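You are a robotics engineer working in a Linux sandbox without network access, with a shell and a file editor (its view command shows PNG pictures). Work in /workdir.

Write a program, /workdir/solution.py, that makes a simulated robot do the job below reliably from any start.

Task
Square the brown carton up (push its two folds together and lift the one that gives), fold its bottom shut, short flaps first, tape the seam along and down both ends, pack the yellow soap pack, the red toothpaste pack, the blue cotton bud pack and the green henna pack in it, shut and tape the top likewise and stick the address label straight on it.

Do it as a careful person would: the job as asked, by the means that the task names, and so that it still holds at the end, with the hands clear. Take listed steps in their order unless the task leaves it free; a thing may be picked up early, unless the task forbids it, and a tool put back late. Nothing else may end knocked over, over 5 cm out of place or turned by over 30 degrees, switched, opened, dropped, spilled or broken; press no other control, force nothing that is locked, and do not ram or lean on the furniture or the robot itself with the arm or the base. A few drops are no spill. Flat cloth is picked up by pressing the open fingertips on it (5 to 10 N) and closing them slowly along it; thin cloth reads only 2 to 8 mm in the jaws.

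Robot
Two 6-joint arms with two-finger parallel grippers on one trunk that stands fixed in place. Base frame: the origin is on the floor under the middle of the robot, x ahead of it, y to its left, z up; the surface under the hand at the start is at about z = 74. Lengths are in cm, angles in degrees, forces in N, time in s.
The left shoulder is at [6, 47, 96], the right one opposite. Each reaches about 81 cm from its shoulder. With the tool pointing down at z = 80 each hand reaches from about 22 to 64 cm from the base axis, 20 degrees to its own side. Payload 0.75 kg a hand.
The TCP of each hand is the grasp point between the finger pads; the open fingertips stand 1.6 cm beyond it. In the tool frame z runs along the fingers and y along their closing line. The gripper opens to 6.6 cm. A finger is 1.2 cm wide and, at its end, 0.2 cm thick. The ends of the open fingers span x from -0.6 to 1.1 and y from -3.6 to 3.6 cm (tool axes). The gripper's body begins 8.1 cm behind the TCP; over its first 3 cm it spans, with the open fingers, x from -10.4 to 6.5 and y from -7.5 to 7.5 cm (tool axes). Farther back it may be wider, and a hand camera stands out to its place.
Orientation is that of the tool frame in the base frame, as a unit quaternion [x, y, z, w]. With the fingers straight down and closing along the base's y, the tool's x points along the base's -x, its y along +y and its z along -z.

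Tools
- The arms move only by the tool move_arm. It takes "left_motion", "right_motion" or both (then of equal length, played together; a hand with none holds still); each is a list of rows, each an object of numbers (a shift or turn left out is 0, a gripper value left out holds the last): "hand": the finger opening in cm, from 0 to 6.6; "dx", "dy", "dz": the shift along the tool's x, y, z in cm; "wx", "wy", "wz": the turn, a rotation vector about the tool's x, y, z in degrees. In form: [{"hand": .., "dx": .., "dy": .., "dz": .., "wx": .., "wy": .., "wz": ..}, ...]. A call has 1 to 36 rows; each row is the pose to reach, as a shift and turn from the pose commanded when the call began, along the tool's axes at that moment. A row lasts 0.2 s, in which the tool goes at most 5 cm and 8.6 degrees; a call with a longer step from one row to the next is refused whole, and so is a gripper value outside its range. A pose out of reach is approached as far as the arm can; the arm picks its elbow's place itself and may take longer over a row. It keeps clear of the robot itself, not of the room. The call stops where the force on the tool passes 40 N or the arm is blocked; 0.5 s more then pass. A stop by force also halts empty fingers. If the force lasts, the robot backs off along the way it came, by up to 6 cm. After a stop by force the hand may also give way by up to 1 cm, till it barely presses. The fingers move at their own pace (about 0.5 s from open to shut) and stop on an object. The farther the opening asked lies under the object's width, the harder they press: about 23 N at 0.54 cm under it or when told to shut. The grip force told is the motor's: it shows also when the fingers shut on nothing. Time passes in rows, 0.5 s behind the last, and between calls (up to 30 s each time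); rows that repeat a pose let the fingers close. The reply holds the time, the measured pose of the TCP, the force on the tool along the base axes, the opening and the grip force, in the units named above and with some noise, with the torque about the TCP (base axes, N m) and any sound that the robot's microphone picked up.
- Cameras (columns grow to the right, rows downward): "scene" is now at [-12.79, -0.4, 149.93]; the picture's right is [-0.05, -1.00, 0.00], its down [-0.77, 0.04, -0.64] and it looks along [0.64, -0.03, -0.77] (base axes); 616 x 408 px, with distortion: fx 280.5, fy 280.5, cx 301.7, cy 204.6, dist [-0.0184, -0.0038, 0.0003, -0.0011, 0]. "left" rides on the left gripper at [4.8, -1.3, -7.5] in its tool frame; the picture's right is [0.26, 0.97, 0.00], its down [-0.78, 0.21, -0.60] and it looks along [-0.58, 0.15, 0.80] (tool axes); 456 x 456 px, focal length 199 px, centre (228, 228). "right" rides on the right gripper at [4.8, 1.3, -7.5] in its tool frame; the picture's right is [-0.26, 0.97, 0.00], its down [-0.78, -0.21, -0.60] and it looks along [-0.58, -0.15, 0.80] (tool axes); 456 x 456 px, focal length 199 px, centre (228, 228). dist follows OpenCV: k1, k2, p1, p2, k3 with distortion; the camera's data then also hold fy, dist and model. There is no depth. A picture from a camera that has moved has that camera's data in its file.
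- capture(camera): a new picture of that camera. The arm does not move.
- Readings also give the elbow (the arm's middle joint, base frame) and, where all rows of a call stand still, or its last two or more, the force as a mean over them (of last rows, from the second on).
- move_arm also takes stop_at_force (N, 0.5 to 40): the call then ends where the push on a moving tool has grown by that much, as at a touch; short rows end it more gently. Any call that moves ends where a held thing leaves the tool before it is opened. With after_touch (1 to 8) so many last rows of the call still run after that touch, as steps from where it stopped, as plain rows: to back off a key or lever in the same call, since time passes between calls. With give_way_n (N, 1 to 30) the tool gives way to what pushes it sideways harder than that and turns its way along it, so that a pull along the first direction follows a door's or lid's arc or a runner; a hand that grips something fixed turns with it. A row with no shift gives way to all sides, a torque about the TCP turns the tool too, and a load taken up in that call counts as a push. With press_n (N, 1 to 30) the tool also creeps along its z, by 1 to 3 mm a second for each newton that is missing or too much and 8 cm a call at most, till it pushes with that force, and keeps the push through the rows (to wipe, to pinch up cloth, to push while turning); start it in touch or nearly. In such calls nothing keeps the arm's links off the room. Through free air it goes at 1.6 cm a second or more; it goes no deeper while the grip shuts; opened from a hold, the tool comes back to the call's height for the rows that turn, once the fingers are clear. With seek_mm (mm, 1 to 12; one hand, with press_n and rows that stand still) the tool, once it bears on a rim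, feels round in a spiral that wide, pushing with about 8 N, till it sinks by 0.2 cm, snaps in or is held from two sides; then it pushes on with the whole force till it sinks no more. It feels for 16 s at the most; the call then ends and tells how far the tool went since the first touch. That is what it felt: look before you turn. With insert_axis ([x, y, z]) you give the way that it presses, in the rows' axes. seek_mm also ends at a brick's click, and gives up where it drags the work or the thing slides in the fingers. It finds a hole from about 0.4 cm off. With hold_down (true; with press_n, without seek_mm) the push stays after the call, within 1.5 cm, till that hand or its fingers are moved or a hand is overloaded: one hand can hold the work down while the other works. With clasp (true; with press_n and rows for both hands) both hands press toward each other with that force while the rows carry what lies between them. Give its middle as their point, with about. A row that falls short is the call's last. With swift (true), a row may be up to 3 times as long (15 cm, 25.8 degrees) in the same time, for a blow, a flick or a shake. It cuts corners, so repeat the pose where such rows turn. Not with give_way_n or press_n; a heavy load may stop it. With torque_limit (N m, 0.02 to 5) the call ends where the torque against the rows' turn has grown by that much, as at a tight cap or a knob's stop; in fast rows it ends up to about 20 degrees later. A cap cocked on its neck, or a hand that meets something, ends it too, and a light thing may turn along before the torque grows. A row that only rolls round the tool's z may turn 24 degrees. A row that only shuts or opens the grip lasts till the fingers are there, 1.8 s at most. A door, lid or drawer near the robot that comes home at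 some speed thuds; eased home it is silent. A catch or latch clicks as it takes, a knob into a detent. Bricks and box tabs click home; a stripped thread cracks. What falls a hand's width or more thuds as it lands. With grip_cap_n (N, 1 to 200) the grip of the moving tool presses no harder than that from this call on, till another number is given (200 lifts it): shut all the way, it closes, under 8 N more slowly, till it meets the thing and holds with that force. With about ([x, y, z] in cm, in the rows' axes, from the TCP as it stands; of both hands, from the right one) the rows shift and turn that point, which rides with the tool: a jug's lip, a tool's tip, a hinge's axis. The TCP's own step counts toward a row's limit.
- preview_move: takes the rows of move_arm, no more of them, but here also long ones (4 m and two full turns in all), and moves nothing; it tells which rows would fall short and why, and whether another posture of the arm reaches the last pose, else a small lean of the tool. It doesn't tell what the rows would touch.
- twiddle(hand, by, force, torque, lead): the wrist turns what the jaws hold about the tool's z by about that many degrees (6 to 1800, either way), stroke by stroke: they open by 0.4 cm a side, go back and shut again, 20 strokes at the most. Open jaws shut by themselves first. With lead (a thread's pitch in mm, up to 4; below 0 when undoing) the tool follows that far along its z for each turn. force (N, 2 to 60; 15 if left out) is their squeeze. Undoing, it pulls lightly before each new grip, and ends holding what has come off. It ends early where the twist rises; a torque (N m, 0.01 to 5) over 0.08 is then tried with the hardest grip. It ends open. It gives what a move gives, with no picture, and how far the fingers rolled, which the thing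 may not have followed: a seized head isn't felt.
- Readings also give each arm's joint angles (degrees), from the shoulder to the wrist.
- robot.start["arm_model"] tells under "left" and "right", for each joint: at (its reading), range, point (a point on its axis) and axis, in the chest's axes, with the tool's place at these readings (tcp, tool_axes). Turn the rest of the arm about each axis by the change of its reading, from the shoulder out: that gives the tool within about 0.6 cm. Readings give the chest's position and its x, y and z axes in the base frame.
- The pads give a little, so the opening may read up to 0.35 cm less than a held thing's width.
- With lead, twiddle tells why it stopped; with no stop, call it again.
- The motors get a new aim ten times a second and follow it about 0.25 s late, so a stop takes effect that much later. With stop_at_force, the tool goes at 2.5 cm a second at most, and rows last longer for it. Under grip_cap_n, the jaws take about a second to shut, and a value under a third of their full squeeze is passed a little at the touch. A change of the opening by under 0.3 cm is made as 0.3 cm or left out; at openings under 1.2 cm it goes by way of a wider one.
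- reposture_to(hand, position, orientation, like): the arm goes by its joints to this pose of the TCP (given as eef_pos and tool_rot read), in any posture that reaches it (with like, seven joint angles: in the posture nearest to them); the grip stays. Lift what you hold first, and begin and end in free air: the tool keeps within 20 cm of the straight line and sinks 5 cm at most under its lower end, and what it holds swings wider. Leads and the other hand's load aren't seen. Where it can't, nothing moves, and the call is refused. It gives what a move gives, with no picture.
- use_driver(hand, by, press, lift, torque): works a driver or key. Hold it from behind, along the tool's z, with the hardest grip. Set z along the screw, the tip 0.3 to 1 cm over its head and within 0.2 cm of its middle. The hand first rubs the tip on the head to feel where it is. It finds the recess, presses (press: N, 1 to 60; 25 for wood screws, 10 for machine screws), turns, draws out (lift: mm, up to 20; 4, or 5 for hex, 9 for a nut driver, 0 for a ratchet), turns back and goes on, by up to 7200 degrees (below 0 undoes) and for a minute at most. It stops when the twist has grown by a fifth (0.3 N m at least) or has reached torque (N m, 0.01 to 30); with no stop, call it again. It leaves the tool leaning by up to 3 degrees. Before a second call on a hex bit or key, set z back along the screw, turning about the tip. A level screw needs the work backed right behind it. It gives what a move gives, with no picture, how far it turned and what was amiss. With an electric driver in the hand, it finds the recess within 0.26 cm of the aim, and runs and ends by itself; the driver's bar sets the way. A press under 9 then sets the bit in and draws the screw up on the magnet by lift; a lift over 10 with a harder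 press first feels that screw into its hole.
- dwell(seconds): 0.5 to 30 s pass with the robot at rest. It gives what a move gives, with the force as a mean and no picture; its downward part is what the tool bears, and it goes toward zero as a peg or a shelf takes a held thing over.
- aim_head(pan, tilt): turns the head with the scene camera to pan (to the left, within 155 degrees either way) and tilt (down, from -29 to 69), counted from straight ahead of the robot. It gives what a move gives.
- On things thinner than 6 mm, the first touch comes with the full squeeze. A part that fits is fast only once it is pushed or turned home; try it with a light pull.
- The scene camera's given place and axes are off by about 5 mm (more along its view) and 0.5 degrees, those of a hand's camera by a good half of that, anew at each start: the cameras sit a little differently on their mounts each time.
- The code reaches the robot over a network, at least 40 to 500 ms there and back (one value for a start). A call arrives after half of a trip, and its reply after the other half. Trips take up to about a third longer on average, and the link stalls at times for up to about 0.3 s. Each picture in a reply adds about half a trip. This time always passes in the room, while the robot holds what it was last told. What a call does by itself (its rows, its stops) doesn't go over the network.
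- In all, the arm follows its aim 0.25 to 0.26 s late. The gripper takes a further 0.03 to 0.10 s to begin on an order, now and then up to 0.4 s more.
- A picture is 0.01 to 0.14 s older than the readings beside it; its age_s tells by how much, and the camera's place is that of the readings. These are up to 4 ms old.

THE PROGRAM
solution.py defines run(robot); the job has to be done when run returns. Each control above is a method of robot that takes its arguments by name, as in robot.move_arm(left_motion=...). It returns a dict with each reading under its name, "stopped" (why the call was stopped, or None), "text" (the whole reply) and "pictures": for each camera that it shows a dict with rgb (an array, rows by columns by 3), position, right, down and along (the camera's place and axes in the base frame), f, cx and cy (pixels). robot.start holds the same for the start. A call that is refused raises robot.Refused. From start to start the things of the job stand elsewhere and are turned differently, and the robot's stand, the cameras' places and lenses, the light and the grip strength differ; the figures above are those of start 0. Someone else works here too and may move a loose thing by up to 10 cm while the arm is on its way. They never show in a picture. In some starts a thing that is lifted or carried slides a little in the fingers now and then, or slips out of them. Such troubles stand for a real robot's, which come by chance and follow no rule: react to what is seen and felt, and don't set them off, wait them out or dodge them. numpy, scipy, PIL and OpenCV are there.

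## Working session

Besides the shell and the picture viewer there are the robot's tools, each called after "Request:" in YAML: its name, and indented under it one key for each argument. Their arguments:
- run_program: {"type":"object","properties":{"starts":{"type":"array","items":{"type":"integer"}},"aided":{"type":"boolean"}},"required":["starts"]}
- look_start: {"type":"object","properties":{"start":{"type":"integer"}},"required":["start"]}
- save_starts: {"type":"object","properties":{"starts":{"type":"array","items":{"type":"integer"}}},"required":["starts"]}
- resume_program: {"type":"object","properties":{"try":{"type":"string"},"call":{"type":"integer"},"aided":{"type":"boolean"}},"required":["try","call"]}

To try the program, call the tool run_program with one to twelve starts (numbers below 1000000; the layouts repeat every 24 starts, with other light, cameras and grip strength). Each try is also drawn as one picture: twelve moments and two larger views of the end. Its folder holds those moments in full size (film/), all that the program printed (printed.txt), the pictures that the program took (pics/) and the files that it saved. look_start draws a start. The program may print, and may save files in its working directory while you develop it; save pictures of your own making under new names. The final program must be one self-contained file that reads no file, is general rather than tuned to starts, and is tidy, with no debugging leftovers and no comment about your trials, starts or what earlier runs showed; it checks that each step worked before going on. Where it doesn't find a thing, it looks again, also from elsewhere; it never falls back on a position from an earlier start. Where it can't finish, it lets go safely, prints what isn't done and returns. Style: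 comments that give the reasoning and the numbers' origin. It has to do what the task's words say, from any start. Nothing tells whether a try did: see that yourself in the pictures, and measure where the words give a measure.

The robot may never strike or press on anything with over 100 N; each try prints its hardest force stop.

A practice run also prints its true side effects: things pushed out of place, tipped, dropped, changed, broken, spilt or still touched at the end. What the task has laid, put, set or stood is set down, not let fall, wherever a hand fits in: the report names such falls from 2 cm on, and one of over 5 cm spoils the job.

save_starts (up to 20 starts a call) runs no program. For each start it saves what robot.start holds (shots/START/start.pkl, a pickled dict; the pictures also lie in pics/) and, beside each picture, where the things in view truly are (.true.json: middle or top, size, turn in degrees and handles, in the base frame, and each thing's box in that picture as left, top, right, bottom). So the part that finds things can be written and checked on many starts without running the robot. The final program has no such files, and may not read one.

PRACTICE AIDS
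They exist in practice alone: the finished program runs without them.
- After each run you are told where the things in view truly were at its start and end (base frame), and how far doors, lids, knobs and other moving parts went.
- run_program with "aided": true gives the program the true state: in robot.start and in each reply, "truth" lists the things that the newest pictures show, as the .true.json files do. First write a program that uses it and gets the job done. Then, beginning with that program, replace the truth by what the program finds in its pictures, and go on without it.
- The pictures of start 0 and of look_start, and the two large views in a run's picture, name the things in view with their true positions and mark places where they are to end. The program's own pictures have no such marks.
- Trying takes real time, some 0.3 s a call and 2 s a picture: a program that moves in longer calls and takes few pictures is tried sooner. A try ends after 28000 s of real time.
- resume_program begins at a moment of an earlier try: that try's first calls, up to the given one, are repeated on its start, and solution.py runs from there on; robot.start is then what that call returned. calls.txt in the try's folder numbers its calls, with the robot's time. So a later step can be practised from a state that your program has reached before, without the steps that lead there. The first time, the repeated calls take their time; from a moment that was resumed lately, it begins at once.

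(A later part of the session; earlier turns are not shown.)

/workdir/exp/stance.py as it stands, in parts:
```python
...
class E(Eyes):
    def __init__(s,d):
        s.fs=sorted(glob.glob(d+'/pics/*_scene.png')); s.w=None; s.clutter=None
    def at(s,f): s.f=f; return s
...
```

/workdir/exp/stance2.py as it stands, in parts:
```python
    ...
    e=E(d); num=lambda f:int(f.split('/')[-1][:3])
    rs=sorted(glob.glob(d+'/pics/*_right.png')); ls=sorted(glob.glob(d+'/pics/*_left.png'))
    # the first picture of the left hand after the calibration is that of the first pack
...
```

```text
truly, at the start (base frame, cm): brown carton middle [41.3, 0.5, 74.2], turned -74.0 degrees; yellow soap pack middle [35.3, 21.8, 76.4], turned 0.0 degrees; brown carton inside top [37.2, -0.7, 81.8], turned -74.0 degrees; red toothpaste pack middle [37.6, 30.8, 76.4], turned 0.0 degrees; blue cotton bud pack middle [52.8, 30.8, 76.6], turned 0.0 degrees; green henna pack middle [50.3, 21.8, 76.5], turned 0.0 degrees; address label middle [48.2, -48.1, 82.3], turned -88.0 degrees; beige parts board middle [43.8, 25.8, 74.4], turned -90.0 degrees; brown carton left wall middle [40.3, 3.9, 74.8], turned to 2.0 degrees (shut 90.0, open 0.0); brown carton left top flap middle [48.2, 6.1, 74.8], turned to 0.0 degrees (shut 90.0, open 0.0); brown carton left bottom flap middle [32.4, 1.6, 74.8], turned to 0.0 degrees (shut 90.0, open 0.0); brown carton front bottom flap middle [33.0, -1.9, 74.2], turned to 0.0 degrees (shut 90.0, open 0.0); brown carton back bottom flap middle [37.1, -16.3, 75.1], turned to 0.0 degrees (shut 90.0, open 0.0); brown carton front top flap middle [49.6, 2.9, 74.2], turned to 0.0 degrees (shut 90.0, open 0.0); brown carton back wall middle [45.4, -13.9, 75.1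], turned to 178.0 degrees (shut 90.0, open 0.0); brown carton back top flap middle [53.7, -11.5, 75.1], turned to 0.0 degrees (shut 90.0, open 0.0)
truly, at the end (base frame, cm): brown carton middle [42.9, -15.9, 79.0], turned 179.0 degrees; yellow soap pack middle [40.9, -5.0, 76.2], turned -6.0 degrees; brown carton inside top [43.1, -8.2, 74.8], turned 179.0 degrees; red toothpaste pack middle [40.4, -11.8, 76.3], turned -3.0 degrees; blue cotton bud pack middle [41.0, -3.5, 79.6], turned -6.0 degrees; green henna pack middle [40.4, -11.3, 79.6], turned -3.0 degrees; address label middle [43.9, -11.9, 84.0], turned -92.0 degrees; red tape gun middle [44.8, -34.4, 77.7], turned 2.0 degrees; label feeder middle [50.8, -48.0, 78.5], turned -88.0 degrees; black parts board middle [44.4, -41.3, 74.4], turned -88.0 degrees; brown carton front top flap middle [43.0, -12.1, 83.8], turned to 90.3 degrees (shut 90.0, open 0.0); beige parts board middle [43.8, 25.8, 74.4], turned -90.0 degrees; brown carton right top flap middle [35.6, -8.0, 83.4], turned to 90.0 degrees (shut 90.0, open 0.0); brown carton left top flap middle [50.3, -8.5, 83.1], turned to 94.2 degrees (shut 90.0, open 0.0); yellow t-shirt middle [66.9, 46.2, 77.4], its own corners (two of the hem, then the upper outer ends) [[62.9, 44.0, 74.5], [66.6, 43.8, 74.6], [73.2, 38.3, 74.5], [66.7, 52.3, 77.8]], the middle of its top edge [71.5, 48.5, 74.6], 19% lying open; brown carton front bottom flap middle [43.0, -12.1, 74.2], turned to 90.0 degrees (shut 90.0, open 0.0)
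truly, parts that move: brown carton left wall turns from 90 (shut) to 0 (open) degrees: 2 at the start, 2 to 135 on the way, 88.7 at the end; brown carton left top flap turns from 90 (shut) to 0 (open) degrees: 0 at the start, 0 to 157.1 on the way, 94.2 at the end; brown carton left bottom flap turns from 90 (shut) to 0 (open) degrees: 0 at the start, 0 to 157 on the way, 89.7 at the end; brown carton front bottom flap turns from 90 (shut) to 0 (open) degrees: 0 at the start, 0 to 90.6 on the way, 90 at the end; brown carton back bottom flap turns from 90 (shut) to 0 (open) degrees: 0 at the start, 0 to 90.7 on the way, 90 at the end; brown carton front top flap turns from 90 (shut) to 0 (open) degrees: 0 at the start, -97.8 to 91.1 on the way, 90.3 at the end; brown carton back wall turns from 90 (shut) to 0 (open) degrees: 178 at the start, 45 to 178 on the way, 91.3 at the end; brown carton back top flap turns from 90 (shut) to 0 (open) degrees: 0 at the start, -100.1 to 90.6 on the way, 90.2 at the end
The carton is packed, taped and labelled.

start 152: the program ran to its end; ended at 939 s after 430 calls; force stops 0; side effects: none; picture: runs/096_start152/film.png
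truly, at the start (base frame, cm): yellow soap pack middle [35.3, 21.8, 76.4], turned 0.0 degrees; brown carton inside top [41.8, 2.2, 81.8], turned -93.0 degrees; red toothpaste pack middle [37.6, 30.8, 76.4], turned 0.0 degrees; blue cotton bud pack middle [52.8, 30.8, 76.6], turned 0.0 degrees; green henna pack middle [50.3, 21.8, 76.5], turned 0.0 degrees; address label middle [46.4, -48.4, 82.3], turned -90.0 degrees; brown carton back bottom flap middle [36.7, -12.6, 75.1], turned to 0.0 degrees (shut 90.0, open 0.0); brown carton back wall middle [45.3, -13.0, 75.1], turned to 178.0 degrees (shut 90.0, open 0.0); brown carton front bottom flap middle [37.4, 2.4, 74.2], turned to 0.0 degrees (shut 90.0, open 0.0); brown carton left bottom flap middle [37.9, 5.9, 74.8], turned to 0.0 degrees (shut 90.0, open 0.0); brown carton back top flap middle [53.9, -13.4, 75.1], turned to 0.0 degrees (shut 90.0, open 0.0); brown carton left wall middle [46.1, 5.5, 74.8], turned to 2.0 degrees (shut 90.0, open 0.0); beige parts board middle [43.8, 25.8, 74.4], turned -90.0 degrees; red tape gun middle [42.8, -34.6, 77.7], turned 0.0 degrees; brown carton front top flap middle [54.6, 1.6, 74.2], turned to 0.0 degrees (shut 90.0, open 0.0); brown carton left top flap middle [54.4, 5.1, 74.8], turned to 0.0 degrees (shut 90.0, open 0.0)
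truly, at the end (base frame, cm): brown carton middle [42.2, -16.0, 79.0], turned -180.0 degrees; yellow soap pack middle [39.9, -5.5, 76.2], turned -5.0 degrees; brown carton inside top [42.2, -8.3, 74.8], turned -180.0 degrees; red toothpaste pack middle [39.9, -11.5, 76.3], turned -4.0 degrees; blue cotton bud pack middle [40.5, -5.0, 79.6], turned -1.0 degrees; green henna pack middle [39.3, -11.8, 79.6], turned -2.0 degrees; address label middle [42.6, -10.6, 84.0], turned -89.0 degrees; red tape gun middle [43.2, -33.9, 77.7], turned 1.0 degrees; label feeder middle [49.0, -48.4, 78.5], turned -90.0 degrees; black parts board middle [42.8, -41.4, 74.4], turned -90.0 degrees; brown carton front top flap middle [42.2, -12.1, 83.8], turned to 90.3 degrees (shut 90.0, open 0.0); brown carton right top flap middle [34.9, -8.3, 83.4], turned to 90.0 degrees (shut 90.0, open 0.0); brown carton left top flap middle [49.6, -8.3, 83.4], turned to 90.2 degrees (shut 90.0, open 0.0); beige parts board middle [43.8, 25.8, 74.4], turned -90.0 degrees; yellow t-shirt middle [66.9, 46.2, 77.4], its own corners (two of the hem, then the upper outer ends) [[62.9, 44.0, 74.5], [66.6, 43.8, 74.6], [73.2, 38.3, 74.5], [66.7, 52.3, 77.8]], the middle of its top edge [71.5, 48.5, 74.6], 19% lying open; brown carton front bottom flap middle [42.2, -12.1, 74.2], turned to 90.0 degrees (shut 90.0, open 0.0)
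truly, parts that move: brown carton back bottom flap turns from 90 (shut) to 0 (open) degrees: 0 at the start, 0 to 90.7 on the way, 90 at the end; brown carton back wall turns from 90 (shut) to 0 (open) degrees: 178 at the start, 45 to 178 on the way, 90.2 at the end; brown carton front bottom flap turns from 90 (shut) to 0 (open) degrees: 0 at the start, 0 to 90.6 on the way, 90 at the end; brown carton left bottom flap turns from 90 (shut) to 0 (open) degrees: 0 at the start, 0 to 154.1 on the way, 89.7 at the end; brown carton back top flap turns from 90 (shut) to 0 (open) degrees: 0 at the start, -100.8 to 90.6 on the way, 90.1 at the end; brown carton left wall turns from 90 (shut) to 0 (open) degrees: 2 at the start, 2 to 135 on the way, 89.8 at the end; brown carton front top flap turns from 90 (shut) to 0 (open) degrees: 0 at the start, -100.4 to 91.2 on the way, 90.3 at the end; brown carton left top flap turns from 90 (shut) to 0 (open) degrees: 0 at the start, 0 to 157.1 on the way, 90.2 at the end
The carton is packed, taped and labelled.

start 153: the program ran to its end; ended at 1055 s after 446 calls; force stops 0; side effects: none; picture: runs/096_start153/film.png
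truly, at the start (base frame, cm): brown carton middle [44.8, 6.8, 74.2], turned -91.0 degrees; yellow soap pack middle [40.3, 26.8, 76.4], turned 0.0 degrees; brown carton inside top [40.6, 6.9, 81.8], turned -91.0 degrees; red toothpaste pack middle [42.6, 35.8, 76.4], turned 0.0 degrees; blue cotton bud pack middle [57.8, 35.8, 76.6], turned 0.0 degrees; green henna pack middle [55.3, 26.8, 76.5], turned 0.0 degrees; address label middle [52.7, -47.1, 82.3], turned -99.0 degrees; beige parts board middle [48.8, 30.8, 74.4], turned -90.0 degrees; brown carton left bottom flap middle [36.6, 10.5, 74.8], turned to 0.0 degrees (shut 90.0, open 0.0); brown carton back bottom flap middle [35.8, -7.9, 75.1], turned to 0.0 degrees (shut 90.0, open 0.0); brown carton left wall middle [44.9, 10.3, 74.8], turned to 2.0 degrees (shut 90.0, open 0.0); brown carton front bottom flap middle [36.1, 7.0, 74.2], turned to 0.0 degrees (shut 90.0, open 0.0); brown carton back wall middle [44.4, -8.2, 75.1], turned to 178.0 degrees (shut 90.0, open 0.0); brown carton left top flap middle [53.1, 10.1, 74.8], turned to 0.0 degrees (shut 90.0, open 0.0); brown carton front top flap middle [53.4, 6.6, 74.2], turned to 0.0 degrees (shut 90.0, open 0.0); brown carton back top flap middle [53.0, -8.4, 75.1], turned to 0.0 degrees (shut 90.0, open 0.0)
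truly, at the end (base frame, cm): brown carton middle [41.9, -15.8, 79.0], turned 180.0 degrees; yellow soap pack middle [39.6, -5.1, 76.2], turned 0.0 degrees; red toothpaste pack middle [39.5, -11.6, 76.3], turned -1.0 degrees; blue cotton bud pack middle [40.6, -4.7, 79.6], turned 0.0 degrees; green henna pack middle [39.7, -11.6, 79.6], turned -2.0 degrees; address label middle [41.9, -11.0, 84.0], turned -90.0 degrees; red tape gun middle [52.5, -33.3, 77.7], turned -11.0 degrees; black parts board middle [50.4, -39.7, 74.4], turned -99.0 degrees; label feeder middle [55.3, -47.6, 78.5], turned -99.0 degrees; brown carton front top flap middle [42.0, -12.0, 83.8], turned to 90.3 degrees (shut 90.0, open 0.0); beige parts board middle [48.8, 30.8, 74.4], turned -90.0 degrees; brown carton right top flap middle [34.6, -8.1, 83.4], turned to 90.0 degrees (shut 90.0, open 0.0); brown carton left top flap middle [49.3, -8.2, 83.1], turned to 95.1 degrees (shut 90.0, open 0.0); brown carton front bottom flap middle [42.0, -12.0, 74.2], turned to 90.0 degrees (shut 90.0, open 0.0); brown carton back top flap middle [41.9, -4.3, 83.8], turned to 90.1 degrees (shut 90.0, open 0.0); brown carton right wall middle [30.7, -8.1, 79.0], turned to 89.6 degrees (shut 90.0, open 0.0)
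truly, parts that move: brown carton left bottom flap turns from 90 (shut) to 0 (open) degrees: 0 at the start, 0 to 159.6 on the way, 89.7 at the end; brown carton back bottom flap turns from 90 (shut) to 0 (open) degrees: 0 at the start, 0 to 90.9 on the way, 90 at the end; brown carton left wall turns from 90 (shut) to 0 (open) degrees: 2 at the start, 2 to 135 on the way, 89.6 at the end; brown carton front bottom flap turns from 90 (shut) to 0 (open) degrees: 0 at the start, 0 to 90.8 on the way, 90 at the end; brown carton back wall turns from 90 (shut) to 0 (open) degrees: 178 at the start, 45 to 178 on the way, 90.4 at the end; brown carton left top flap turns from 90 (shut) to 0 (open) degrees: 0 at the start, 0 to 159.4 on the way, 95.1 at the end; brown carton front top flap turns from 90 (shut) to 0 (open) degrees: 0 at the start, -100.4 to 91.3 on the way, 90.3 at the end; brown carton back top flap turns from 90 (shut) to 0 (open) degrees: 0 at the start, -100.7 to 90.7 on the way, 90.1 at the end
The carton is packed, taped and labelled.

start 154: the program ran to its end; ended at 944 s after 428 calls; force stops 0; side effects: none; picture: runs/096_start154/film.png
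truly, at the start (base frame, cm): brown carton middle [43.6, 6.1, 74.2], turned -76.0 degrees; yellow soap pack middle [40.3, 26.8, 76.4], turned 0.0 degrees; brown carton inside top [39.5, 5.0, 81.8], turned -76.0 degrees; red toothpaste pack middle [42.6, 35.8, 76.4], turned 0.0 degrees; blue cotton bud pack middle [57.8, 35.8, 76.6], turned 0.0 degrees; green henna pack middle [55.3, 26.8, 76.5], turned 0.0 degrees; address label middle [53.3, -45.7, 82.3], turned -92.0 degrees; brown carton left wall middle [42.7, 9.5, 74.8], turned to 2.0 degrees (shut 90.0, open 0.0); brown carton left bottom flap middle [34.8, 7.4, 74.8], turned to 0.0 degrees (shut 90.0, open 0.0); brown carton back bottom flap middle [39.0, -10.6, 75.1], turned to 0.0 degrees (shut 90.0, open 0.0); brown carton front bottom flap middle [35.3, 3.9, 74.2], turned to 0.0 degrees (shut 90.0, open 0.0); beige parts board middle [48.8, 30.8, 74.4], turned -90.0 degrees; brown carton left top flap middle [50.7, 11.5, 74.8], turned to 0.0 degrees (shut 90.0, open 0.0); brown carton front top flap middle [52.0, 8.2, 74.2], turned to 0.0 degrees (shut 90.0, open 0.0); brown carton back wall middle [47.4, -8.4, 75.1], turned to 178.0 degrees (shut 90.0, open 0.0); brown carton back top flap middle [55.7, -6.3, 75.1], turned to 0.0 degrees (shut 90.0, open 0.0)
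truly, at the end (base frame, cm): brown carton middle [42.6, -15.6, 79.0], turned 180.0 degrees; yellow soap pack middle [40.8, -4.1, 76.2], turned -3.0 degrees; red toothpaste pack middle [40.4, -11.5, 76.3], turned -3.0 degrees; blue cotton bud pack middle [40.7, -3.0, 79.6], turned -2.0 degrees; green henna pack middle [40.3, -11.3, 79.6], turned -3.0 degrees; address label middle [42.6, -11.5, 84.0], turned -91.0 degrees; red tape gun middle [50.8, -31.6, 77.7], turned -2.0 degrees; label feeder middle [55.9, -45.8, 78.5], turned -92.0 degrees; black parts board middle [50.1, -38.6, 74.4], turned -92.0 degrees; brown carton front top flap middle [42.7, -11.8, 83.8], turned to 90.3 degrees (shut 90.0, open 0.0); beige parts board middle [48.8, 30.8, 74.4], turned -90.0 degrees; brown carton right top flap middle [35.0, -7.7, 83.4], turned to 90.0 degrees (shut 90.0, open 0.0); brown carton left top flap middle [49.8, -8.1, 83.2], turned to 93.5 degrees (shut 90.0, open 0.0); brown carton front bottom flap middle [42.7, -11.8, 74.2], turned to 90.0 degrees (shut 90.0, open 0.0); brown carton back top flap middle [42.2, -4.0, 83.8], turned to 90.1 degrees (shut 90.0, open 0.0); brown carton right wall middle [31.2, -7.8, 79.0], turned to 87.8 degrees (shut 90.0, open 0.0)
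truly, parts that move: brown carton left wall turns from 90 (shut) to 0 (open) degrees: 2 at the start, 2 to 135 on the way, 87.8 at the end; brown carton left bottom flap turns from 90 (shut) to 0 (open) degrees: 0 at the start, 0 to 157.1 on the way, 89.7 at the end; brown carton back bottom flap turns from 90 (shut) to 0 (open) degrees: 0 at the start, 0 to 90.6 on the way, 90 at the end; brown carton front bottom flap turns from 90 (shut) to 0 (open) degrees: 0 at the start, 0 to 90.5 on the way, 90 at the end; brown carton left top flap turns from 90 (shut) to 0 (open) degrees: 0 at the start, 0 to 156.4 on the way, 93.5 at the end; brown carton front top flap turns from 90 (shut) to 0 (open) degrees: 0 at the start, -100.9 to 90.6 on the way, 90.3 at the end; brown carton back wall turns from 90 (shut) to 0 (open) degrees: 178 at the start, 45 to 178 on the way, 92.2 at the end; brown carton back top flap turns from 90 (shut) to 0 (open) degrees: 0 at the start, -102.3 to 90.4 on the way, 90.1 at the end
The carton is packed, taped and labelled.

start 155: the program ran to its end; ended at 943 s after 443 calls; force stops 0; side effects: none; picture: runs/096_start155/film.png
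truly, at the start (base frame, cm): brown carton middle [37.0, 5.7, 74.2], turned -87.0 degrees; yellow soap pack middle [31.5, 25.5, 76.4], turned -1.0 degrees; brown carton inside top [32.8, 5.5, 81.8], turned -87.0 degrees; red toothpaste pack middle [34.0, 34.4, 76.4], turned -1.0 degrees; blue cotton bud pack middle [49.2, 34.1, 76.6], turned -1.0 degrees; green henna pack middle [46.5, 25.2, 76.5], turned -1.0 degrees; address label middle [44.4, -47.0, 82.3], turned -92.0 degrees; brown carton back wall middle [37.8, -9.3, 75.1], turned to 178.0 degrees (shut 90.0, open 0.0); brown carton back bottom flap middle [29.2, -9.7, 75.1], turned to 0.0 degrees (shut 90.0, open 0.0); brown carton back top flap middle [46.4, -8.8, 75.1], turned to 0.0 degrees (shut 90.0, open 0.0); brown carton front bottom flap middle [28.4, 5.3, 74.2], turned to 0.0 degrees (shut 90.0, open 0.0); brown carton left wall middle [36.9, 9.2, 74.8], turned to 2.0 degrees (shut 90.0, open 0.0); brown carton left bottom flap middle [28.6, 8.8, 74.8], turned to 0.0 degrees (shut 90.0, open 0.0); brown carton front top flap middle [45.7, 6.1, 74.2], turned to 0.0 degrees (shut 90.0, open 0.0); brown carton left top flap middle [45.1, 9.6, 74.8], turned to 0.0 degrees (shut 90.0, open 0.0); beige parts board middle [40.1, 29.3, 74.4], turned -91.0 degrees
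truly, at the end (base frame, cm): brown carton middle [42.7, -15.6, 79.0], turned 179.0 degrees; yellow soap pack middle [41.0, -4.4, 76.2], turned -2.0 degrees; red toothpaste pack middle [40.9, -11.4, 76.3], turned -1.0 degrees; blue cotton bud pack middle [41.2, -3.2, 79.6], turned -6.0 degrees; green henna pack middle [40.4, -11.1, 79.6], turned -3.0 degrees; address label middle [43.1, -11.0, 84.0], turned -92.0 degrees; red tape gun middle [41.7, -32.5, 77.7], turned -3.0 degrees; label feeder middle [47.1, -47.1, 78.5], turned -92.0 degrees; black parts board middle [41.2, -39.8, 74.4], turned -92.0 degrees; brown carton front top flap middle [42.8, -11.8, 83.8], turned to 90.3 degrees (shut 90.0, open 0.0); beige parts board middle [40.1, 29.3, 74.4], turned -91.0 degrees; yellow t-shirt middle [61.9, 51.2, 77.4], its own corners (two of the hem, then the upper outer ends) [[57.9, 49.0, 74.5], [61.6, 48.8, 74.6], [68.2, 43.3, 74.5], [61.7, 57.3, 77.8]], the middle of its top edge [66.5, 53.5, 74.6], 19% lying open; white wash tub middle [61.8, 50.0, 78.0], turned -90.0 degrees; brown carton left top flap middle [50.1, -8.2, 83.3], turned to 92.1 degrees (shut 90.0, open 0.0); brown carton right top flap middle [35.4, -7.7, 83.4], turned to 90.0 degrees (shut 90.0, open 0.0); brown carton front bottom flap middle [42.8, -11.8, 74.2], turned to 90.0 degrees (shut 90.0, open 0.0)
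truly, parts that move: brown carton back wall turns from 90 (shut) to 0 (open) degrees: 178 at the start, 45 to 178 on the way, 91.5 at the end; brown carton back bottom flap turns from 90 (shut) to 0 (open) degrees: 0 at the start, 0 to 90.6 on the way, 90 at the end; brown carton back top flap turns from 90 (shut) to 0 (open) degrees: 0 at the start, -102.2 to 90.5 on the way, 90.2 at the end; brown carton front bottom flap turns from 90 (shut) to 0 (open) degrees: 0 at the start, 0 to 90.5 on the way, 90 at the end; brown carton left wall turns from 90 (shut) to 0 (open) degrees: 2 at the start, 2 to 135 on the way, 88.5 at the end; brown carton left bottom flap turns from 90 (shut) to 0 (open) degrees: 0 at the start, 0 to 157.1 on the way, 89.7 at the end; brown carton front top flap turns from 90 (shut) to 0 (open) degrees: 0 at the start, -98.5 to 90.7 on the way, 90.3 at the end; brown carton left top flap turns from 90 (shut) to 0 (open) degrees: 0 at the start, 0 to 157.8 on the way, 92.1 at the end
The carton is packed, taped and labelled.

start 156: the program ran to its end; ended at 988 s after 452 calls; force stops 0; side effects: none; picture: runs/096_start156/film.png
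truly, at the start (base frame, cm): brown carton middle [38.3, 0.5, 74.2], turned -63.0 degrees; yellow soap pack middle [35.3, 21.8, 76.4], turned 0.0 degrees; brown carton inside top [34.6, -1.4, 81.8], turned -63.0 degrees; red toothpaste pack middle [37.6, 30.8, 76.4], turned 0.0 degrees; blue cotton bud pack middle [52.8, 30.8, 76.6], turned 0.0 degrees; green henna pack middle [50.3, 21.8, 76.5], turned 0.0 degrees; address label middle [47.4, -50.4, 82.3], turned -86.0 degrees; beige parts board middle [43.8, 25.8, 74.4], turned -90.0 degrees; brown carton left top flap middle [44.2, 7.3, 74.8], turned to 0.0 degrees (shut 90.0, open 0.0); brown carton left wall middle [36.8, 3.6, 74.8], turned to 2.0 degrees (shut 90.0, open 0.0); brown carton front top flap middle [46.1, 4.4, 74.2], turned to 0.0 degrees (shut 90.0, open 0.0); brown carton front bottom flap middle [30.6, -3.4, 74.2], turned to 0.0 degrees (shut 90.0, open 0.0); brown carton left bottom flap middle [29.4, 0.0, 74.8], turned to 0.0 degrees (shut 90.0, open 0.0); brown carton back bottom flap middle [37.3, -16.8, 75.1], turned to 0.0 degrees (shut 90.0, open 0.0); brown carton back wall middle [45.0, -12.9, 75.1], turned to 178.0 degrees (shut 90.0, open 0.0); brown carton back top flap middle [52.8, -9.0, 75.1], turned to 0.0 degrees (shut 90.0, open 0.0)
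truly, at the end (base frame, cm): brown carton middle [42.8, -15.9, 79.0], turned 180.0 degrees; yellow soap pack middle [40.6, -4.9, 76.2], turned -4.0 degrees; brown carton inside top [42.9, -8.2, 74.8], turned 180.0 degrees; red toothpaste pack middle [40.9, -11.8, 76.3], turned -2.0 degrees; blue cotton bud pack middle [41.1, -3.5, 79.6], turned -5.0 degrees; green henna pack middle [40.0, -11.5, 79.6], turned -2.0 degrees; address label middle [42.9, -11.3, 84.0], turned -90.0 degrees; red tape gun middle [43.0, -37.4, 77.7], turned 4.0 degrees; label feeder middle [50.0, -50.3, 78.5], turned -86.0 degrees; black parts board middle [43.4, -43.7, 74.4], turned -86.0 degrees; brown carton front top flap middle [42.8, -12.1, 83.8], turned to 90.3 degrees (shut 90.0, open 0.0); brown carton right top flap middle [35.3, -8.1, 83.4], turned to 90.0 degrees (shut 90.0, open 0.0); brown carton left top flap middle [50.0, -8.4, 83.1], turned to 95.3 degrees (shut 90.0, open 0.0); beige parts board middle [43.8, 25.8, 74.4], turned -90.0 degrees; brown carton front bottom flap middle [42.8, -12.1, 74.2], turned to 90.0 degrees (shut 90.0, open 0.0); yellow t-shirt middle [66.9, 46.2, 77.4], its own corners (two of the hem, then the upper outer ends) [[62.9, 44.0, 74.5], [66.6, 43.8, 74.6], [73.2, 38.3, 74.5], [66.7, 52.3, 77.8]], the middle of its top edge [71.5, 48.5, 74.6], 19% lying open
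truly, parts that move: brown carton left top flap turns from 90 (shut) to 0 (open) degrees: 0 at the start, 0 to 163.9 on the way, 95.3 at the end; brown carton left wall turns from 90 (shut) to 0 (open) degrees: 2 at the start, 2 to 135 on the way, 88.3 at the end; brown carton front top flap turns from 90 (shut) to 0 (open) degrees: 0 at the start, -99.2 to 91.1 on the way, 90.3 at the end; brown carton front bottom flap turns from 90 (shut) to 0 (open) degrees: 0 at the start, 0 to 90.6 on the way, 90 at the end; brown carton left bottom flap turns from 90 (shut) to 0 (open) degrees: 0 at the start, 0 to 162 on the way, 89.7 at the end; brown carton back bottom flap turns from 90 (shut) to 0 (open) degrees: 0 at the start, 0 to 90.8 on the way, 90 at the end; brown carton back wall turns from 90 (shut) to 0 (open) degrees: 178 at the start, 45 to 178 on the way, 91.7 at the end; brown carton back top flap turns from 90 (shut) to 0 (open) degrees: 0 at the start, -100.7 to 90.6 on the way, 90.1 at the end
The carton is packed, taped and labelled.

start 157: the program ran to its end; ended at 1025 s after 448 calls; force stops 0; side effects: none; picture: runs/096_start157/film.png
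truly, at the start (base frame, cm): brown carton middle [41.3, 5.4, 74.2], turned -84.0 degrees; yellow soap pack middle [29.8, 25.4, 76.4], turned 2.0 degrees; brown carton inside top [37.1, 4.9, 81.8], turned -84.0 degrees; red toothpaste pack middle [31.8, 34.5, 76.4], turned 2.0 degrees; blue cotton bud pack middle [47.0, 35.0, 76.6], turned 2.0 degrees; green henna pack middle [44.8, 25.9, 76.5], turned 2.0 degrees; address label middle [48.9, -46.7, 82.3], turned -76.0 degrees; beige parts board middle [38.2, 29.7, 74.4], turned -88.0 degrees; brown carton back bottom flap middle [34.3, -10.5, 75.1], turned to 0.0 degrees (shut 90.0, open 0.0); brown carton left wall middle [40.9, 8.9, 74.8], turned to 2.0 degrees (shut 90.0, open 0.0); brown carton left top flap middle [49.1, 9.8, 74.8], turned to 0.0 degrees (shut 90.0, open 0.0); brown carton left bottom flap middle [32.7, 7.9, 74.8], turned to 0.0 degrees (shut 90.0, open 0.0); brown carton front bottom flap middle [32.7, 4.4, 74.2], turned to 0.0 degrees (shut 90.0, open 0.0); brown carton back wall middle [42.9, -9.5, 75.1], turned to 178.0 degrees (shut 90.0, open 0.0); brown carton front top flap middle [49.8, 6.3, 74.2], turned to 0.0 degrees (shut 90.0, open 0.0); brown carton back top flap middle [51.5, -8.6, 75.1], turned to 0.0 degrees (shut 90.0, open 0.0)
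truly, at the end (base frame, cm): brown carton middle [42.5, -15.4, 79.0], turned -180.0 degrees; yellow soap pack middle [40.3, -4.1, 76.2], turned -2.0 degrees; red toothpaste pack middle [40.3, -11.2, 76.3], turned 0.0 degrees; blue cotton bud pack middle [40.3, -2.9, 79.6], turned -1.0 degrees; green henna pack middle [40.1, -11.0, 79.6], turned -1.0 degrees; address label middle [42.5, -10.4, 84.0], turned -90.0 degrees; red tape gun middle [42.1, -33.8, 77.7], turned 10.0 degrees; label feeder middle [51.5, -46.0, 78.5], turned -76.0 degrees; black parts board middle [43.8, -40.7, 74.4], turned -76.0 degrees; brown carton front top flap middle [42.5, -11.6, 83.8], turned to 90.3 degrees (shut 90.0, open 0.0); beige parts board middle [38.2, 29.7, 74.4], turned -88.0 degrees; yellow t-shirt middle [61.9, 51.2, 77.4], its own corners (two of the hem, then the upper outer ends) [[57.9, 49.0, 74.5], [61.6, 48.8, 74.6], [68.2, 43.3, 74.5], [61.7, 57.3, 77.8]], the middle of its top edge [66.5, 53.5, 74.6], 19% lying open; brown carton left top flap middle [49.6, -7.7, 83.3], turned to 91.4 degrees (shut 90.0, open 0.0); brown carton right top flap middle [34.9, -7.7, 83.4], turned to 90.0 degrees (shut 90.0, open 0.0); white wash tub middle [61.8, 50.0, 78.0], turned -90.0 degrees; brown carton front bottom flap middle [42.5, -11.6, 74.2], turned to 90.0 degrees (shut 90.0, open 0.0)
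truly, parts that move: brown carton back bottom flap turns from 90 (shut) to 0 (open) degrees: 0 at the start, 0 to 90.6 on the way, 90 at the end; brown carton left wall turns from 90 (shut) to 0 (open) degrees: 2 at the start, 2 to 135 on the way, 88.6 at the end; brown carton left top flap turns from 90 (shut) to 0 (open) degrees: 0 at the start, 0 to 159.9 on the way, 91.4 at the end; brown carton left bottom flap turns from 90 (shut) to 0 (open) degrees: 0 at the start, 0 to 157.6 on the way, 89.7 at the end; brown carton front bottom flap turns from 90 (shut) to 0 (open) degrees: 0 at the start, 0 to 90.5 on the way, 90 at the end; brown carton back wall turns from 90 (shut) to 0 (open) degrees: 178 at the start, 45 to 178 on the way, 91.4 at the end; brown carton front top flap turns from 90 (shut) to 0 (open) degrees: 0 at the start, -100.5 to 91.3 on the way, 90.3 at the end; brown carton back top flap turns from 90 (shut) to 0 (open) degrees: 0 at the start, -102.2 to 90.7 on the way, 90.1 at the end
The carton is packed, taped and labelled.

start 158: the program ran to its end; ended at 1023 s after 443 calls; force stops 0; side effects: none; picture: runs/096_start158/film.png
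truly, at the start (base frame, cm): yellow soap pack middle [41.5, 26.6, 76.4], turned -2.0 degrees; brown carton inside top [44.4, 6.7, 81.8], turned -88.0 degrees; red toothpaste pack middle [44.0, 35.5, 76.4], turned -2.0 degrees; blue cotton bud pack middle [59.2, 35.0, 76.6], turned -2.0 degrees; green henna pack middle [56.5, 26.1, 76.5], turned -2.0 degrees; address label middle [54.8, -47.4, 82.3], turned -83.0 degrees; beige parts board middle [50.1, 30.3, 74.4], turned -92.0 degrees; brown carton left bottom flap middle [40.3, 10.1, 74.8], turned to 0.0 degrees (shut 90.0, open 0.0); brown carton back bottom flap middle [40.6, -8.4, 75.1], turned to 0.0 degrees (shut 90.0, open 0.0); brown carton left wall middle [48.5, 10.4, 74.8], turned to 2.0 degrees (shut 90.0, open 0.0); brown carton front bottom flap middle [40.0, 6.5, 74.2], turned to 0.0 degrees (shut 90.0, open 0.0); brown carton left top flap middle [56.7, 10.8, 74.8], turned to 0.0 degrees (shut 90.0, open 0.0); brown carton back wall middle [49.3, -8.1, 75.1], turned to 178.0 degrees (shut 90.0, open 0.0); brown carton front top flap middle [57.3, 7.3, 74.2], turned to 0.0 degrees (shut 90.0, open 0.0); brown carton back top flap middle [57.9, -7.7, 75.1], turned to 0.0 degrees (shut 90.0, open 0.0)
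truly, at the end (base frame, cm): brown carton middle [42.1, -15.4, 79.0], turned 179.0 degrees; yellow soap pack middle [40.0, -4.2, 76.2], turned -6.0 degrees; red toothpaste pack middle [39.8, -11.1, 76.3], turned -1.0 degrees; blue cotton bud pack middle [40.1, -3.0, 79.6], turned -6.0 degrees; green henna pack middle [39.4, -11.1, 79.6], turned -2.0 degrees; address label middle [41.9, -10.8, 84.0], turned -91.0 degrees; red tape gun middle [50.1, -34.2, 77.7], turned 7.0 degrees; black parts board middle [50.5, -40.8, 74.4], turned -83.0 degrees; label feeder middle [57.5, -47.0, 78.5], turned -83.0 degrees; brown carton front top flap middle [42.2, -11.6, 83.8], turned to 90.3 degrees (shut 90.0, open 0.0); beige parts board middle [50.1, 30.3, 74.4], turned -92.0 degrees; brown carton right top flap middle [34.8, -7.5, 83.4], turned to 90.0 degrees (shut 90.0, open 0.0); brown carton left top flap middle [49.5, -7.9, 83.1], turned to 94.0 degrees (shut 90.0, open 0.0); brown carton front bottom flap middle [42.2, -11.6, 74.2], turned to 90.0 degrees (shut 90.0, open 0.0); brown carton back top flap middle [42.1, -3.8, 83.8], turned to 90.1 degrees (shut 90.0, open 0.0); brown carton left wall middle [53.3, -7.9, 79.0], turned to 89.1 degrees (shut 90.0, open 0.0)
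truly, parts that move: brown carton left bottom flap turns from 90 (shut) to 0 (open) degrees: 0 at the start, 0 to 160.3 on the way, 89.7 at the end; brown carton back bottom flap turns from 90 (shut) to 0 (open) degrees: 0 at the start, 0 to 90.9 on the way, 90 at the end; brown carton left wall turns from 90 (shut) to 0 (open) degrees: 2 at the start, 2 to 135 on the way, 89.1 at the end; brown carton front bottom flap turns from 90 (shut) to 0 (open) degrees: 0 at the start, 0 to 90.7 on the way, 90 at the end; brown carton left top flap turns from 90 (shut) to 0 (open) degrees: 0 at the start, 0 to 156.8 on the way, 94 at the end; brown carton back wall turns from 90 (shut) to 0 (open) degrees: 178 at the start, 45 to 178 on the way, 90.9 at the end; brown carton front top flap turns from 90 (shut) to 0 (open) degrees: 0 at the start, -99.9 to 91.3 on the way, 90.3 at the end; brown carton back top flap turns from 90 (shut) to 0 (open) degrees: 0 at the start, -99.4 to 90.7 on the way, 90.1 at the end
The carton is packed, taped and labelled.

start 159: the program ran to its end; ended at 980 s after 434 calls; force stops 0; side effects: none; picture: runs/096_start159/film.png
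truly, at the start (base frame, cm): yellow soap pack middle [35.3, 21.8, 76.4], turned 0.0 degrees; brown carton inside top [37.3, 1.6, 81.8], turned -99.0 degrees; red toothpaste pack middle [37.6, 30.8, 76.4], turned 0.0 degrees; blue cotton bud pack middle [52.8, 30.8, 76.6], turned 0.0 degrees; green henna pack middle [50.3, 21.8, 76.5], turned 0.0 degrees; address label middle [47.2, -48.6, 82.3], turned -95.0 degrees; brown carton back bottom flap middle [30.6, -12.5, 75.1], turned to 0.0 degrees (shut 90.0, open 0.0); brown carton front bottom flap middle [32.9, 2.3, 74.2], turned to 0.0 degrees (shut 90.0, open 0.0); beige parts board middle [43.8, 25.8, 74.4], turned -90.0 degrees; brown carton left bottom flap middle [33.8, 5.7, 74.8], turned to 0.0 degrees (shut 90.0, open 0.0); brown carton back wall middle [39.2, -13.8, 75.1], turned to 178.0 degrees (shut 90.0, open 0.0); brown carton left wall middle [41.9, 4.5, 74.8], turned to 2.0 degrees (shut 90.0, open 0.0); brown carton back top flap middle [47.7, -15.1, 75.1], turned to 0.0 degrees (shut 90.0, open 0.0); brown carton front top flap middle [50.0, -0.3, 74.2], turned to 0.0 degrees (shut 90.0, open 0.0); brown carton left top flap middle [50.1, 3.3, 74.8], turned to 0.0 degrees (shut 90.0, open 0.0)
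truly, at the end (base frame, cm): brown carton middle [41.5, -15.8, 79.0], turned 179.0 degrees; yellow soap pack middle [39.8, -5.5, 76.2], turned -11.0 degrees; red toothpaste pack middle [39.5, -11.9, 76.3], turned -3.0 degrees; blue cotton bud pack middle [40.1, -3.7, 79.6], turned -10.0 degrees; green henna pack middle [39.4, -11.7, 79.6], turned -2.0 degrees; address label middle [41.7, -11.5, 84.0], turned -92.0 degrees; red tape gun middle [45.2, -34.0, 77.7], turned -10.0 degrees; label feeder middle [49.8, -48.8, 78.5], turned -95.0 degrees; black parts board middle [44.3, -41.3, 74.4], turned -95.0 degrees; brown carton front top flap middle [41.6, -12.0, 83.8], turned to 90.3 degrees (shut 90.0, open 0.0); brown carton right top flap middle [34.3, -7.9, 83.4], turned to 90.0 degrees (shut 90.0, open 0.0); brown carton left top flap middle [49.1, -8.3, 83.1], turned to 94.4 degrees (shut 90.0, open 0.0); beige parts board middle [43.8, 25.8, 74.4], turned -90.0 degrees; brown carton front bottom flap middle [41.6, -12.0, 74.2], turned to 90.0 degrees (shut 90.0, open 0.0); yellow t-shirt middle [66.9, 46.2, 77.4], its own corners (two of the hem, then the upper outer ends) [[62.9, 44.1, 74.5], [66.6, 43.9, 74.6], [73.2, 38.3, 74.5], [66.7, 52.3, 77.9]], the middle of its top edge [71.5, 48.5, 74.6], 19% lying open; brown carton back top flap middle [41.7, -4.2, 83.8], turned to 90.2 degrees (shut 90.0, open 0.0)
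truly, parts that move: brown carton back bottom flap turns from 90 (shut) to 0 (open) degrees: 0 at the start, 0 to 90.8 on the way, 90 at the end; brown carton front bottom flap turns from 90 (shut) to 0 (open) degrees: 0 at the start, 0 to 90.7 on the way, 90 at the end; brown carton left bottom flap turns from 90 (shut) to 0 (open) degrees: 0 at the start, 0 to 154.8 on the way, 89.7 at the end; brown carton back wall turns from 90 (shut) to 0 (open) degrees: 178 at the start, 45 to 178 on the way, 90.5 at the end; brown carton left wall turns from 90 (shut) to 0 (open) degrees: 2 at the start, 2 to 135 on the way, 89.5 at the end; brown carton back top flap turns from 90 (shut) to 0 (open) degrees: 0 at the start, -103.6 to 90.8 on the way, 90.2 at the end; brown carton front top flap turns from 90 (shut) to 0 (open) degrees: 0 at the start, -99.3 to 91.4 on the way, 90.3 at the end; brown carton left top flap turns from 90 (shut) to 0 (open) degrees: 0 at the start, 0 to 158.3 on the way, 94.4 at the end
The carton is packed, taped and labelled.
```

```bash
cd /workdir && python3 - <<'EOF'
import cv2,numpy as np,glob
num=lambda f:int(f.split('/')[-1][:3])
def crop(f,tag,x0,x1,y0,y1,z):
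    im=cv2.imread(f); h,w=im.shape[:2]
    c=cv2.resize(im[h//2+y0:h//2+y1,w//2+x0:w//2+x1],None,fx=z,fy=z,interpolation=cv2.INTER_CUBIC)
    c=np.uint8(np.clip(c*(215/np.percentile(c,92)),0,255))
    cv2.putText(c,tag,(5,18),0,0.55,(0,0,255),2); return c
ends,bots=[],[]
for d in sorted(glob.glob('runs/096_start*')):
    fs=sorted(glob.glob(d+'/pics/*_scene.png')); rs=sorted(glob.glob(d+'/pics/*_right.png')); ls=sorted(glob.glob(d+'/pics/*_left.png'))
    ends.append(crop(fs[-1],d[-3:],-35,95,-35,95,2.6))
    first_pack=next(num(f) for f in ls if num(f)>150); last_gun=max(num(f) for f in rs if num(f)<first_pack)
    mid=[f for f in fs if last_gun<num(f)<first_pack]
    bots.append(np.hstack([crop(mid[0],d[-3:],-35,105,-45,105,1.6),crop(mid[2],'',-55,75,-45,105,1.6)]))
    print(d[-3:],'scene',len(fs),'right',len(rs),'left',len(ls),'between gun and first pack',len(mid))
cv2.imwrite('v/t.png',np.vstack([np.hstack(ends[k:k+4]) for k in (0,4,8)]))
cv2.imwrite('v/u.png',np.vstack([np.hstack(bots[k:k+3]) for k in (0,3,6,9)]))
EOF
```

```text
148 scene 56 right 23 left 18 between gun and first pack 6
149 scene 56 right 23 left 18 between gun and first pack 6
150 scene 58 right 23 left 18 between gun and first pack 8
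151 scene 56 right 23 left 18 between gun and first pack 6
152 scene 56 right 23 left 18 between gun and first pack 6
153 scene 58 right 23 left 18 between gun and first pack 8
154 scene 56 right 23 left 18 between gun and first pack 6
155 scene 58 right 23 left 18 between gun and first pack 8
156 scene 56 right 23 left 18 between gun and first pack 6
157 scene 58 right 23 left 18 between gun and first pack 8
158 scene 58 right 23 left 18 between gun and first pack 8
159 scene 58 right 23 left 18 between gun and first pack 8
```

View /workdir/v/t.png

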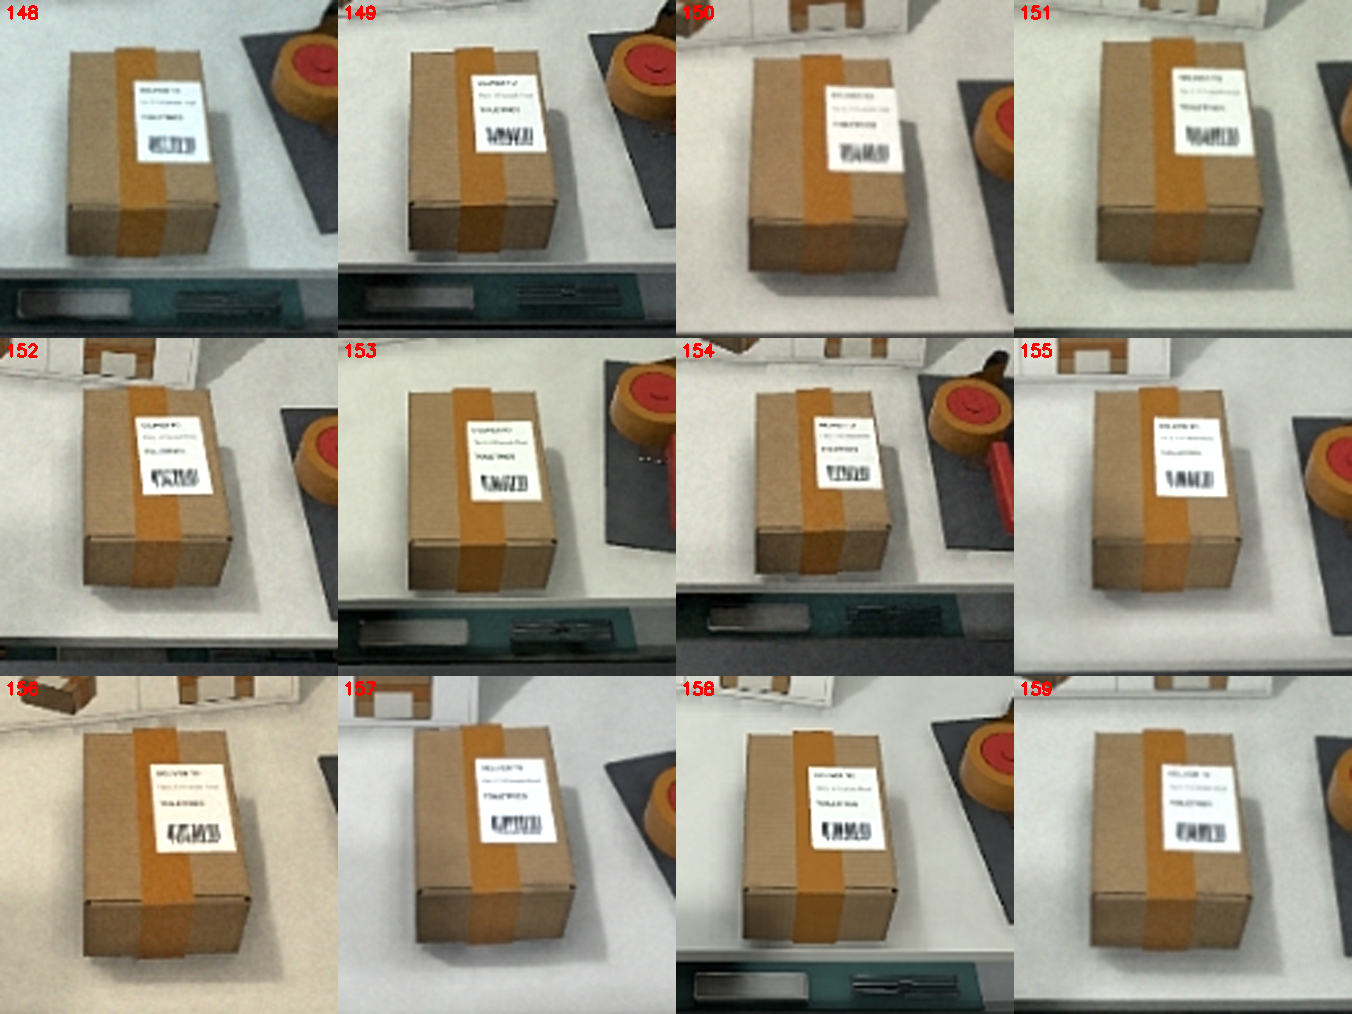

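View /workdir/v/u.png

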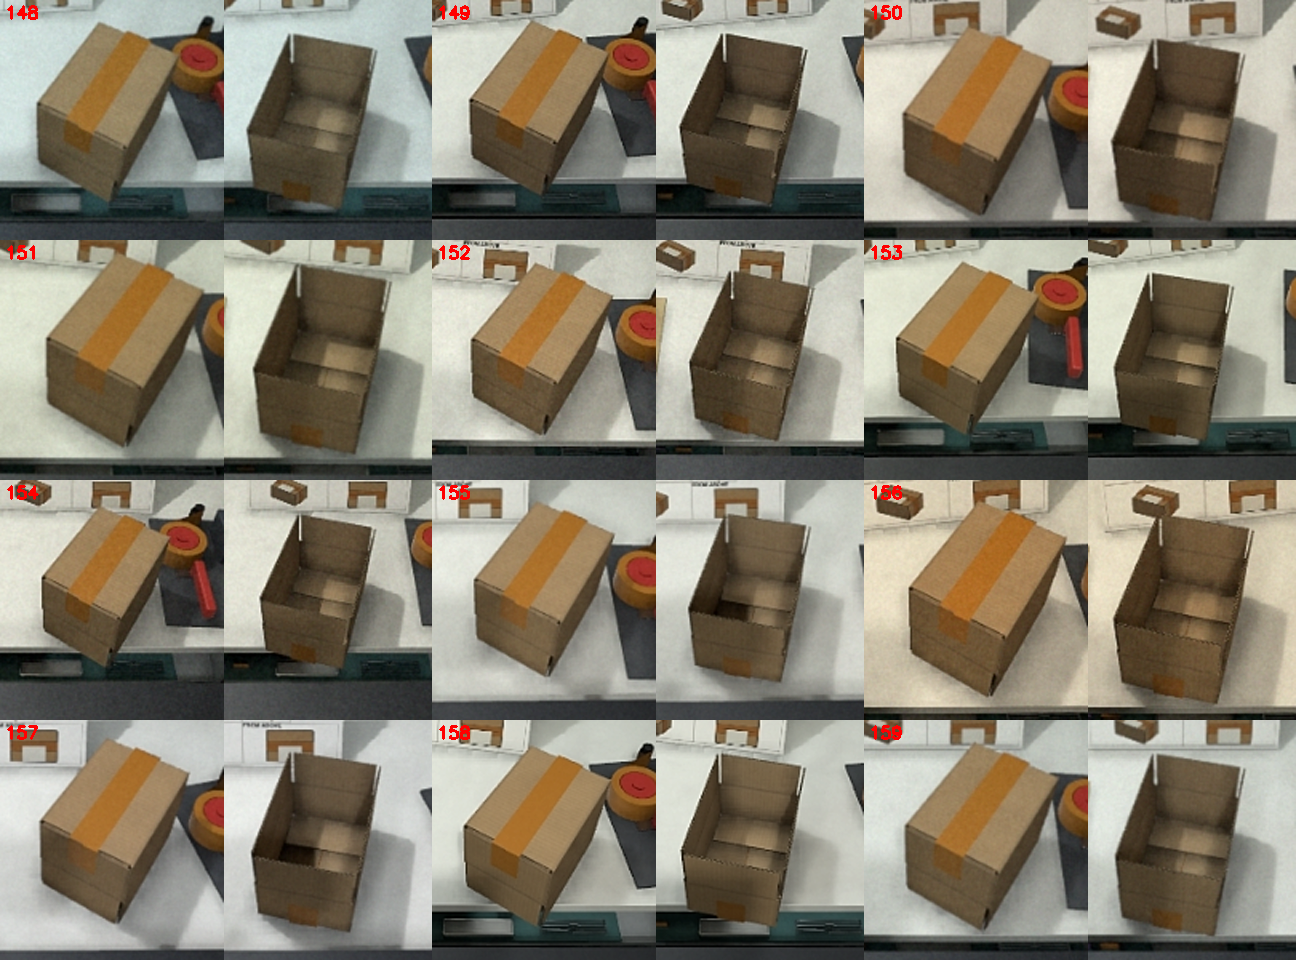

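```bash
cd /workdir; echo ---; cmp solution.py final_096.py && cmp solution.py runs/096_start159/solution.py && echo same; grep -n -i -E "open\(|pickle|truth|debug|TODO|start [0-9]|trial|earlier run|imwrite|imread" solution.py; python3 -m pyflakes solution.py 2>&1 | head; sed -n 1,22p solution.py; awk 'length>140' solution.py | wc -l
```

```text
---
same
python3.13: No module named pyflakes
"""Sets up a flat carton, tapes its bottom, packs it, tapes its top and labels it.

The arms' readings are off by a centimetre or more, so the cameras and the joints are first calibrated on the
flat carton. From then on a model of the carton's walls and flaps is fitted to a scene picture after each step:
that tells whether the step worked, and where the next one has to go. Packs, tape gun and label are found by
colour and shape, and once more by the hand's camera just before they are gripped.

Lengths are in cm, angles in degrees and forces in N, in the base frame unless said otherwise."""
import copy
import math
from contextlib import suppress
from functools import partial
import numpy as np
import cv2
from scipy.spatial.transform import Rotation as Rot
from scipy.optimize import least_squares, minimize

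UP = np.array([0.0, 0.0, 1.0])
SHOULDER = {"left": np.array([6.0, 47.0, 96.0]), "right": np.array([6.0, -47.0, 96.0])}
SIDE = {"left": 1.0, "right": -1.0}


3
```

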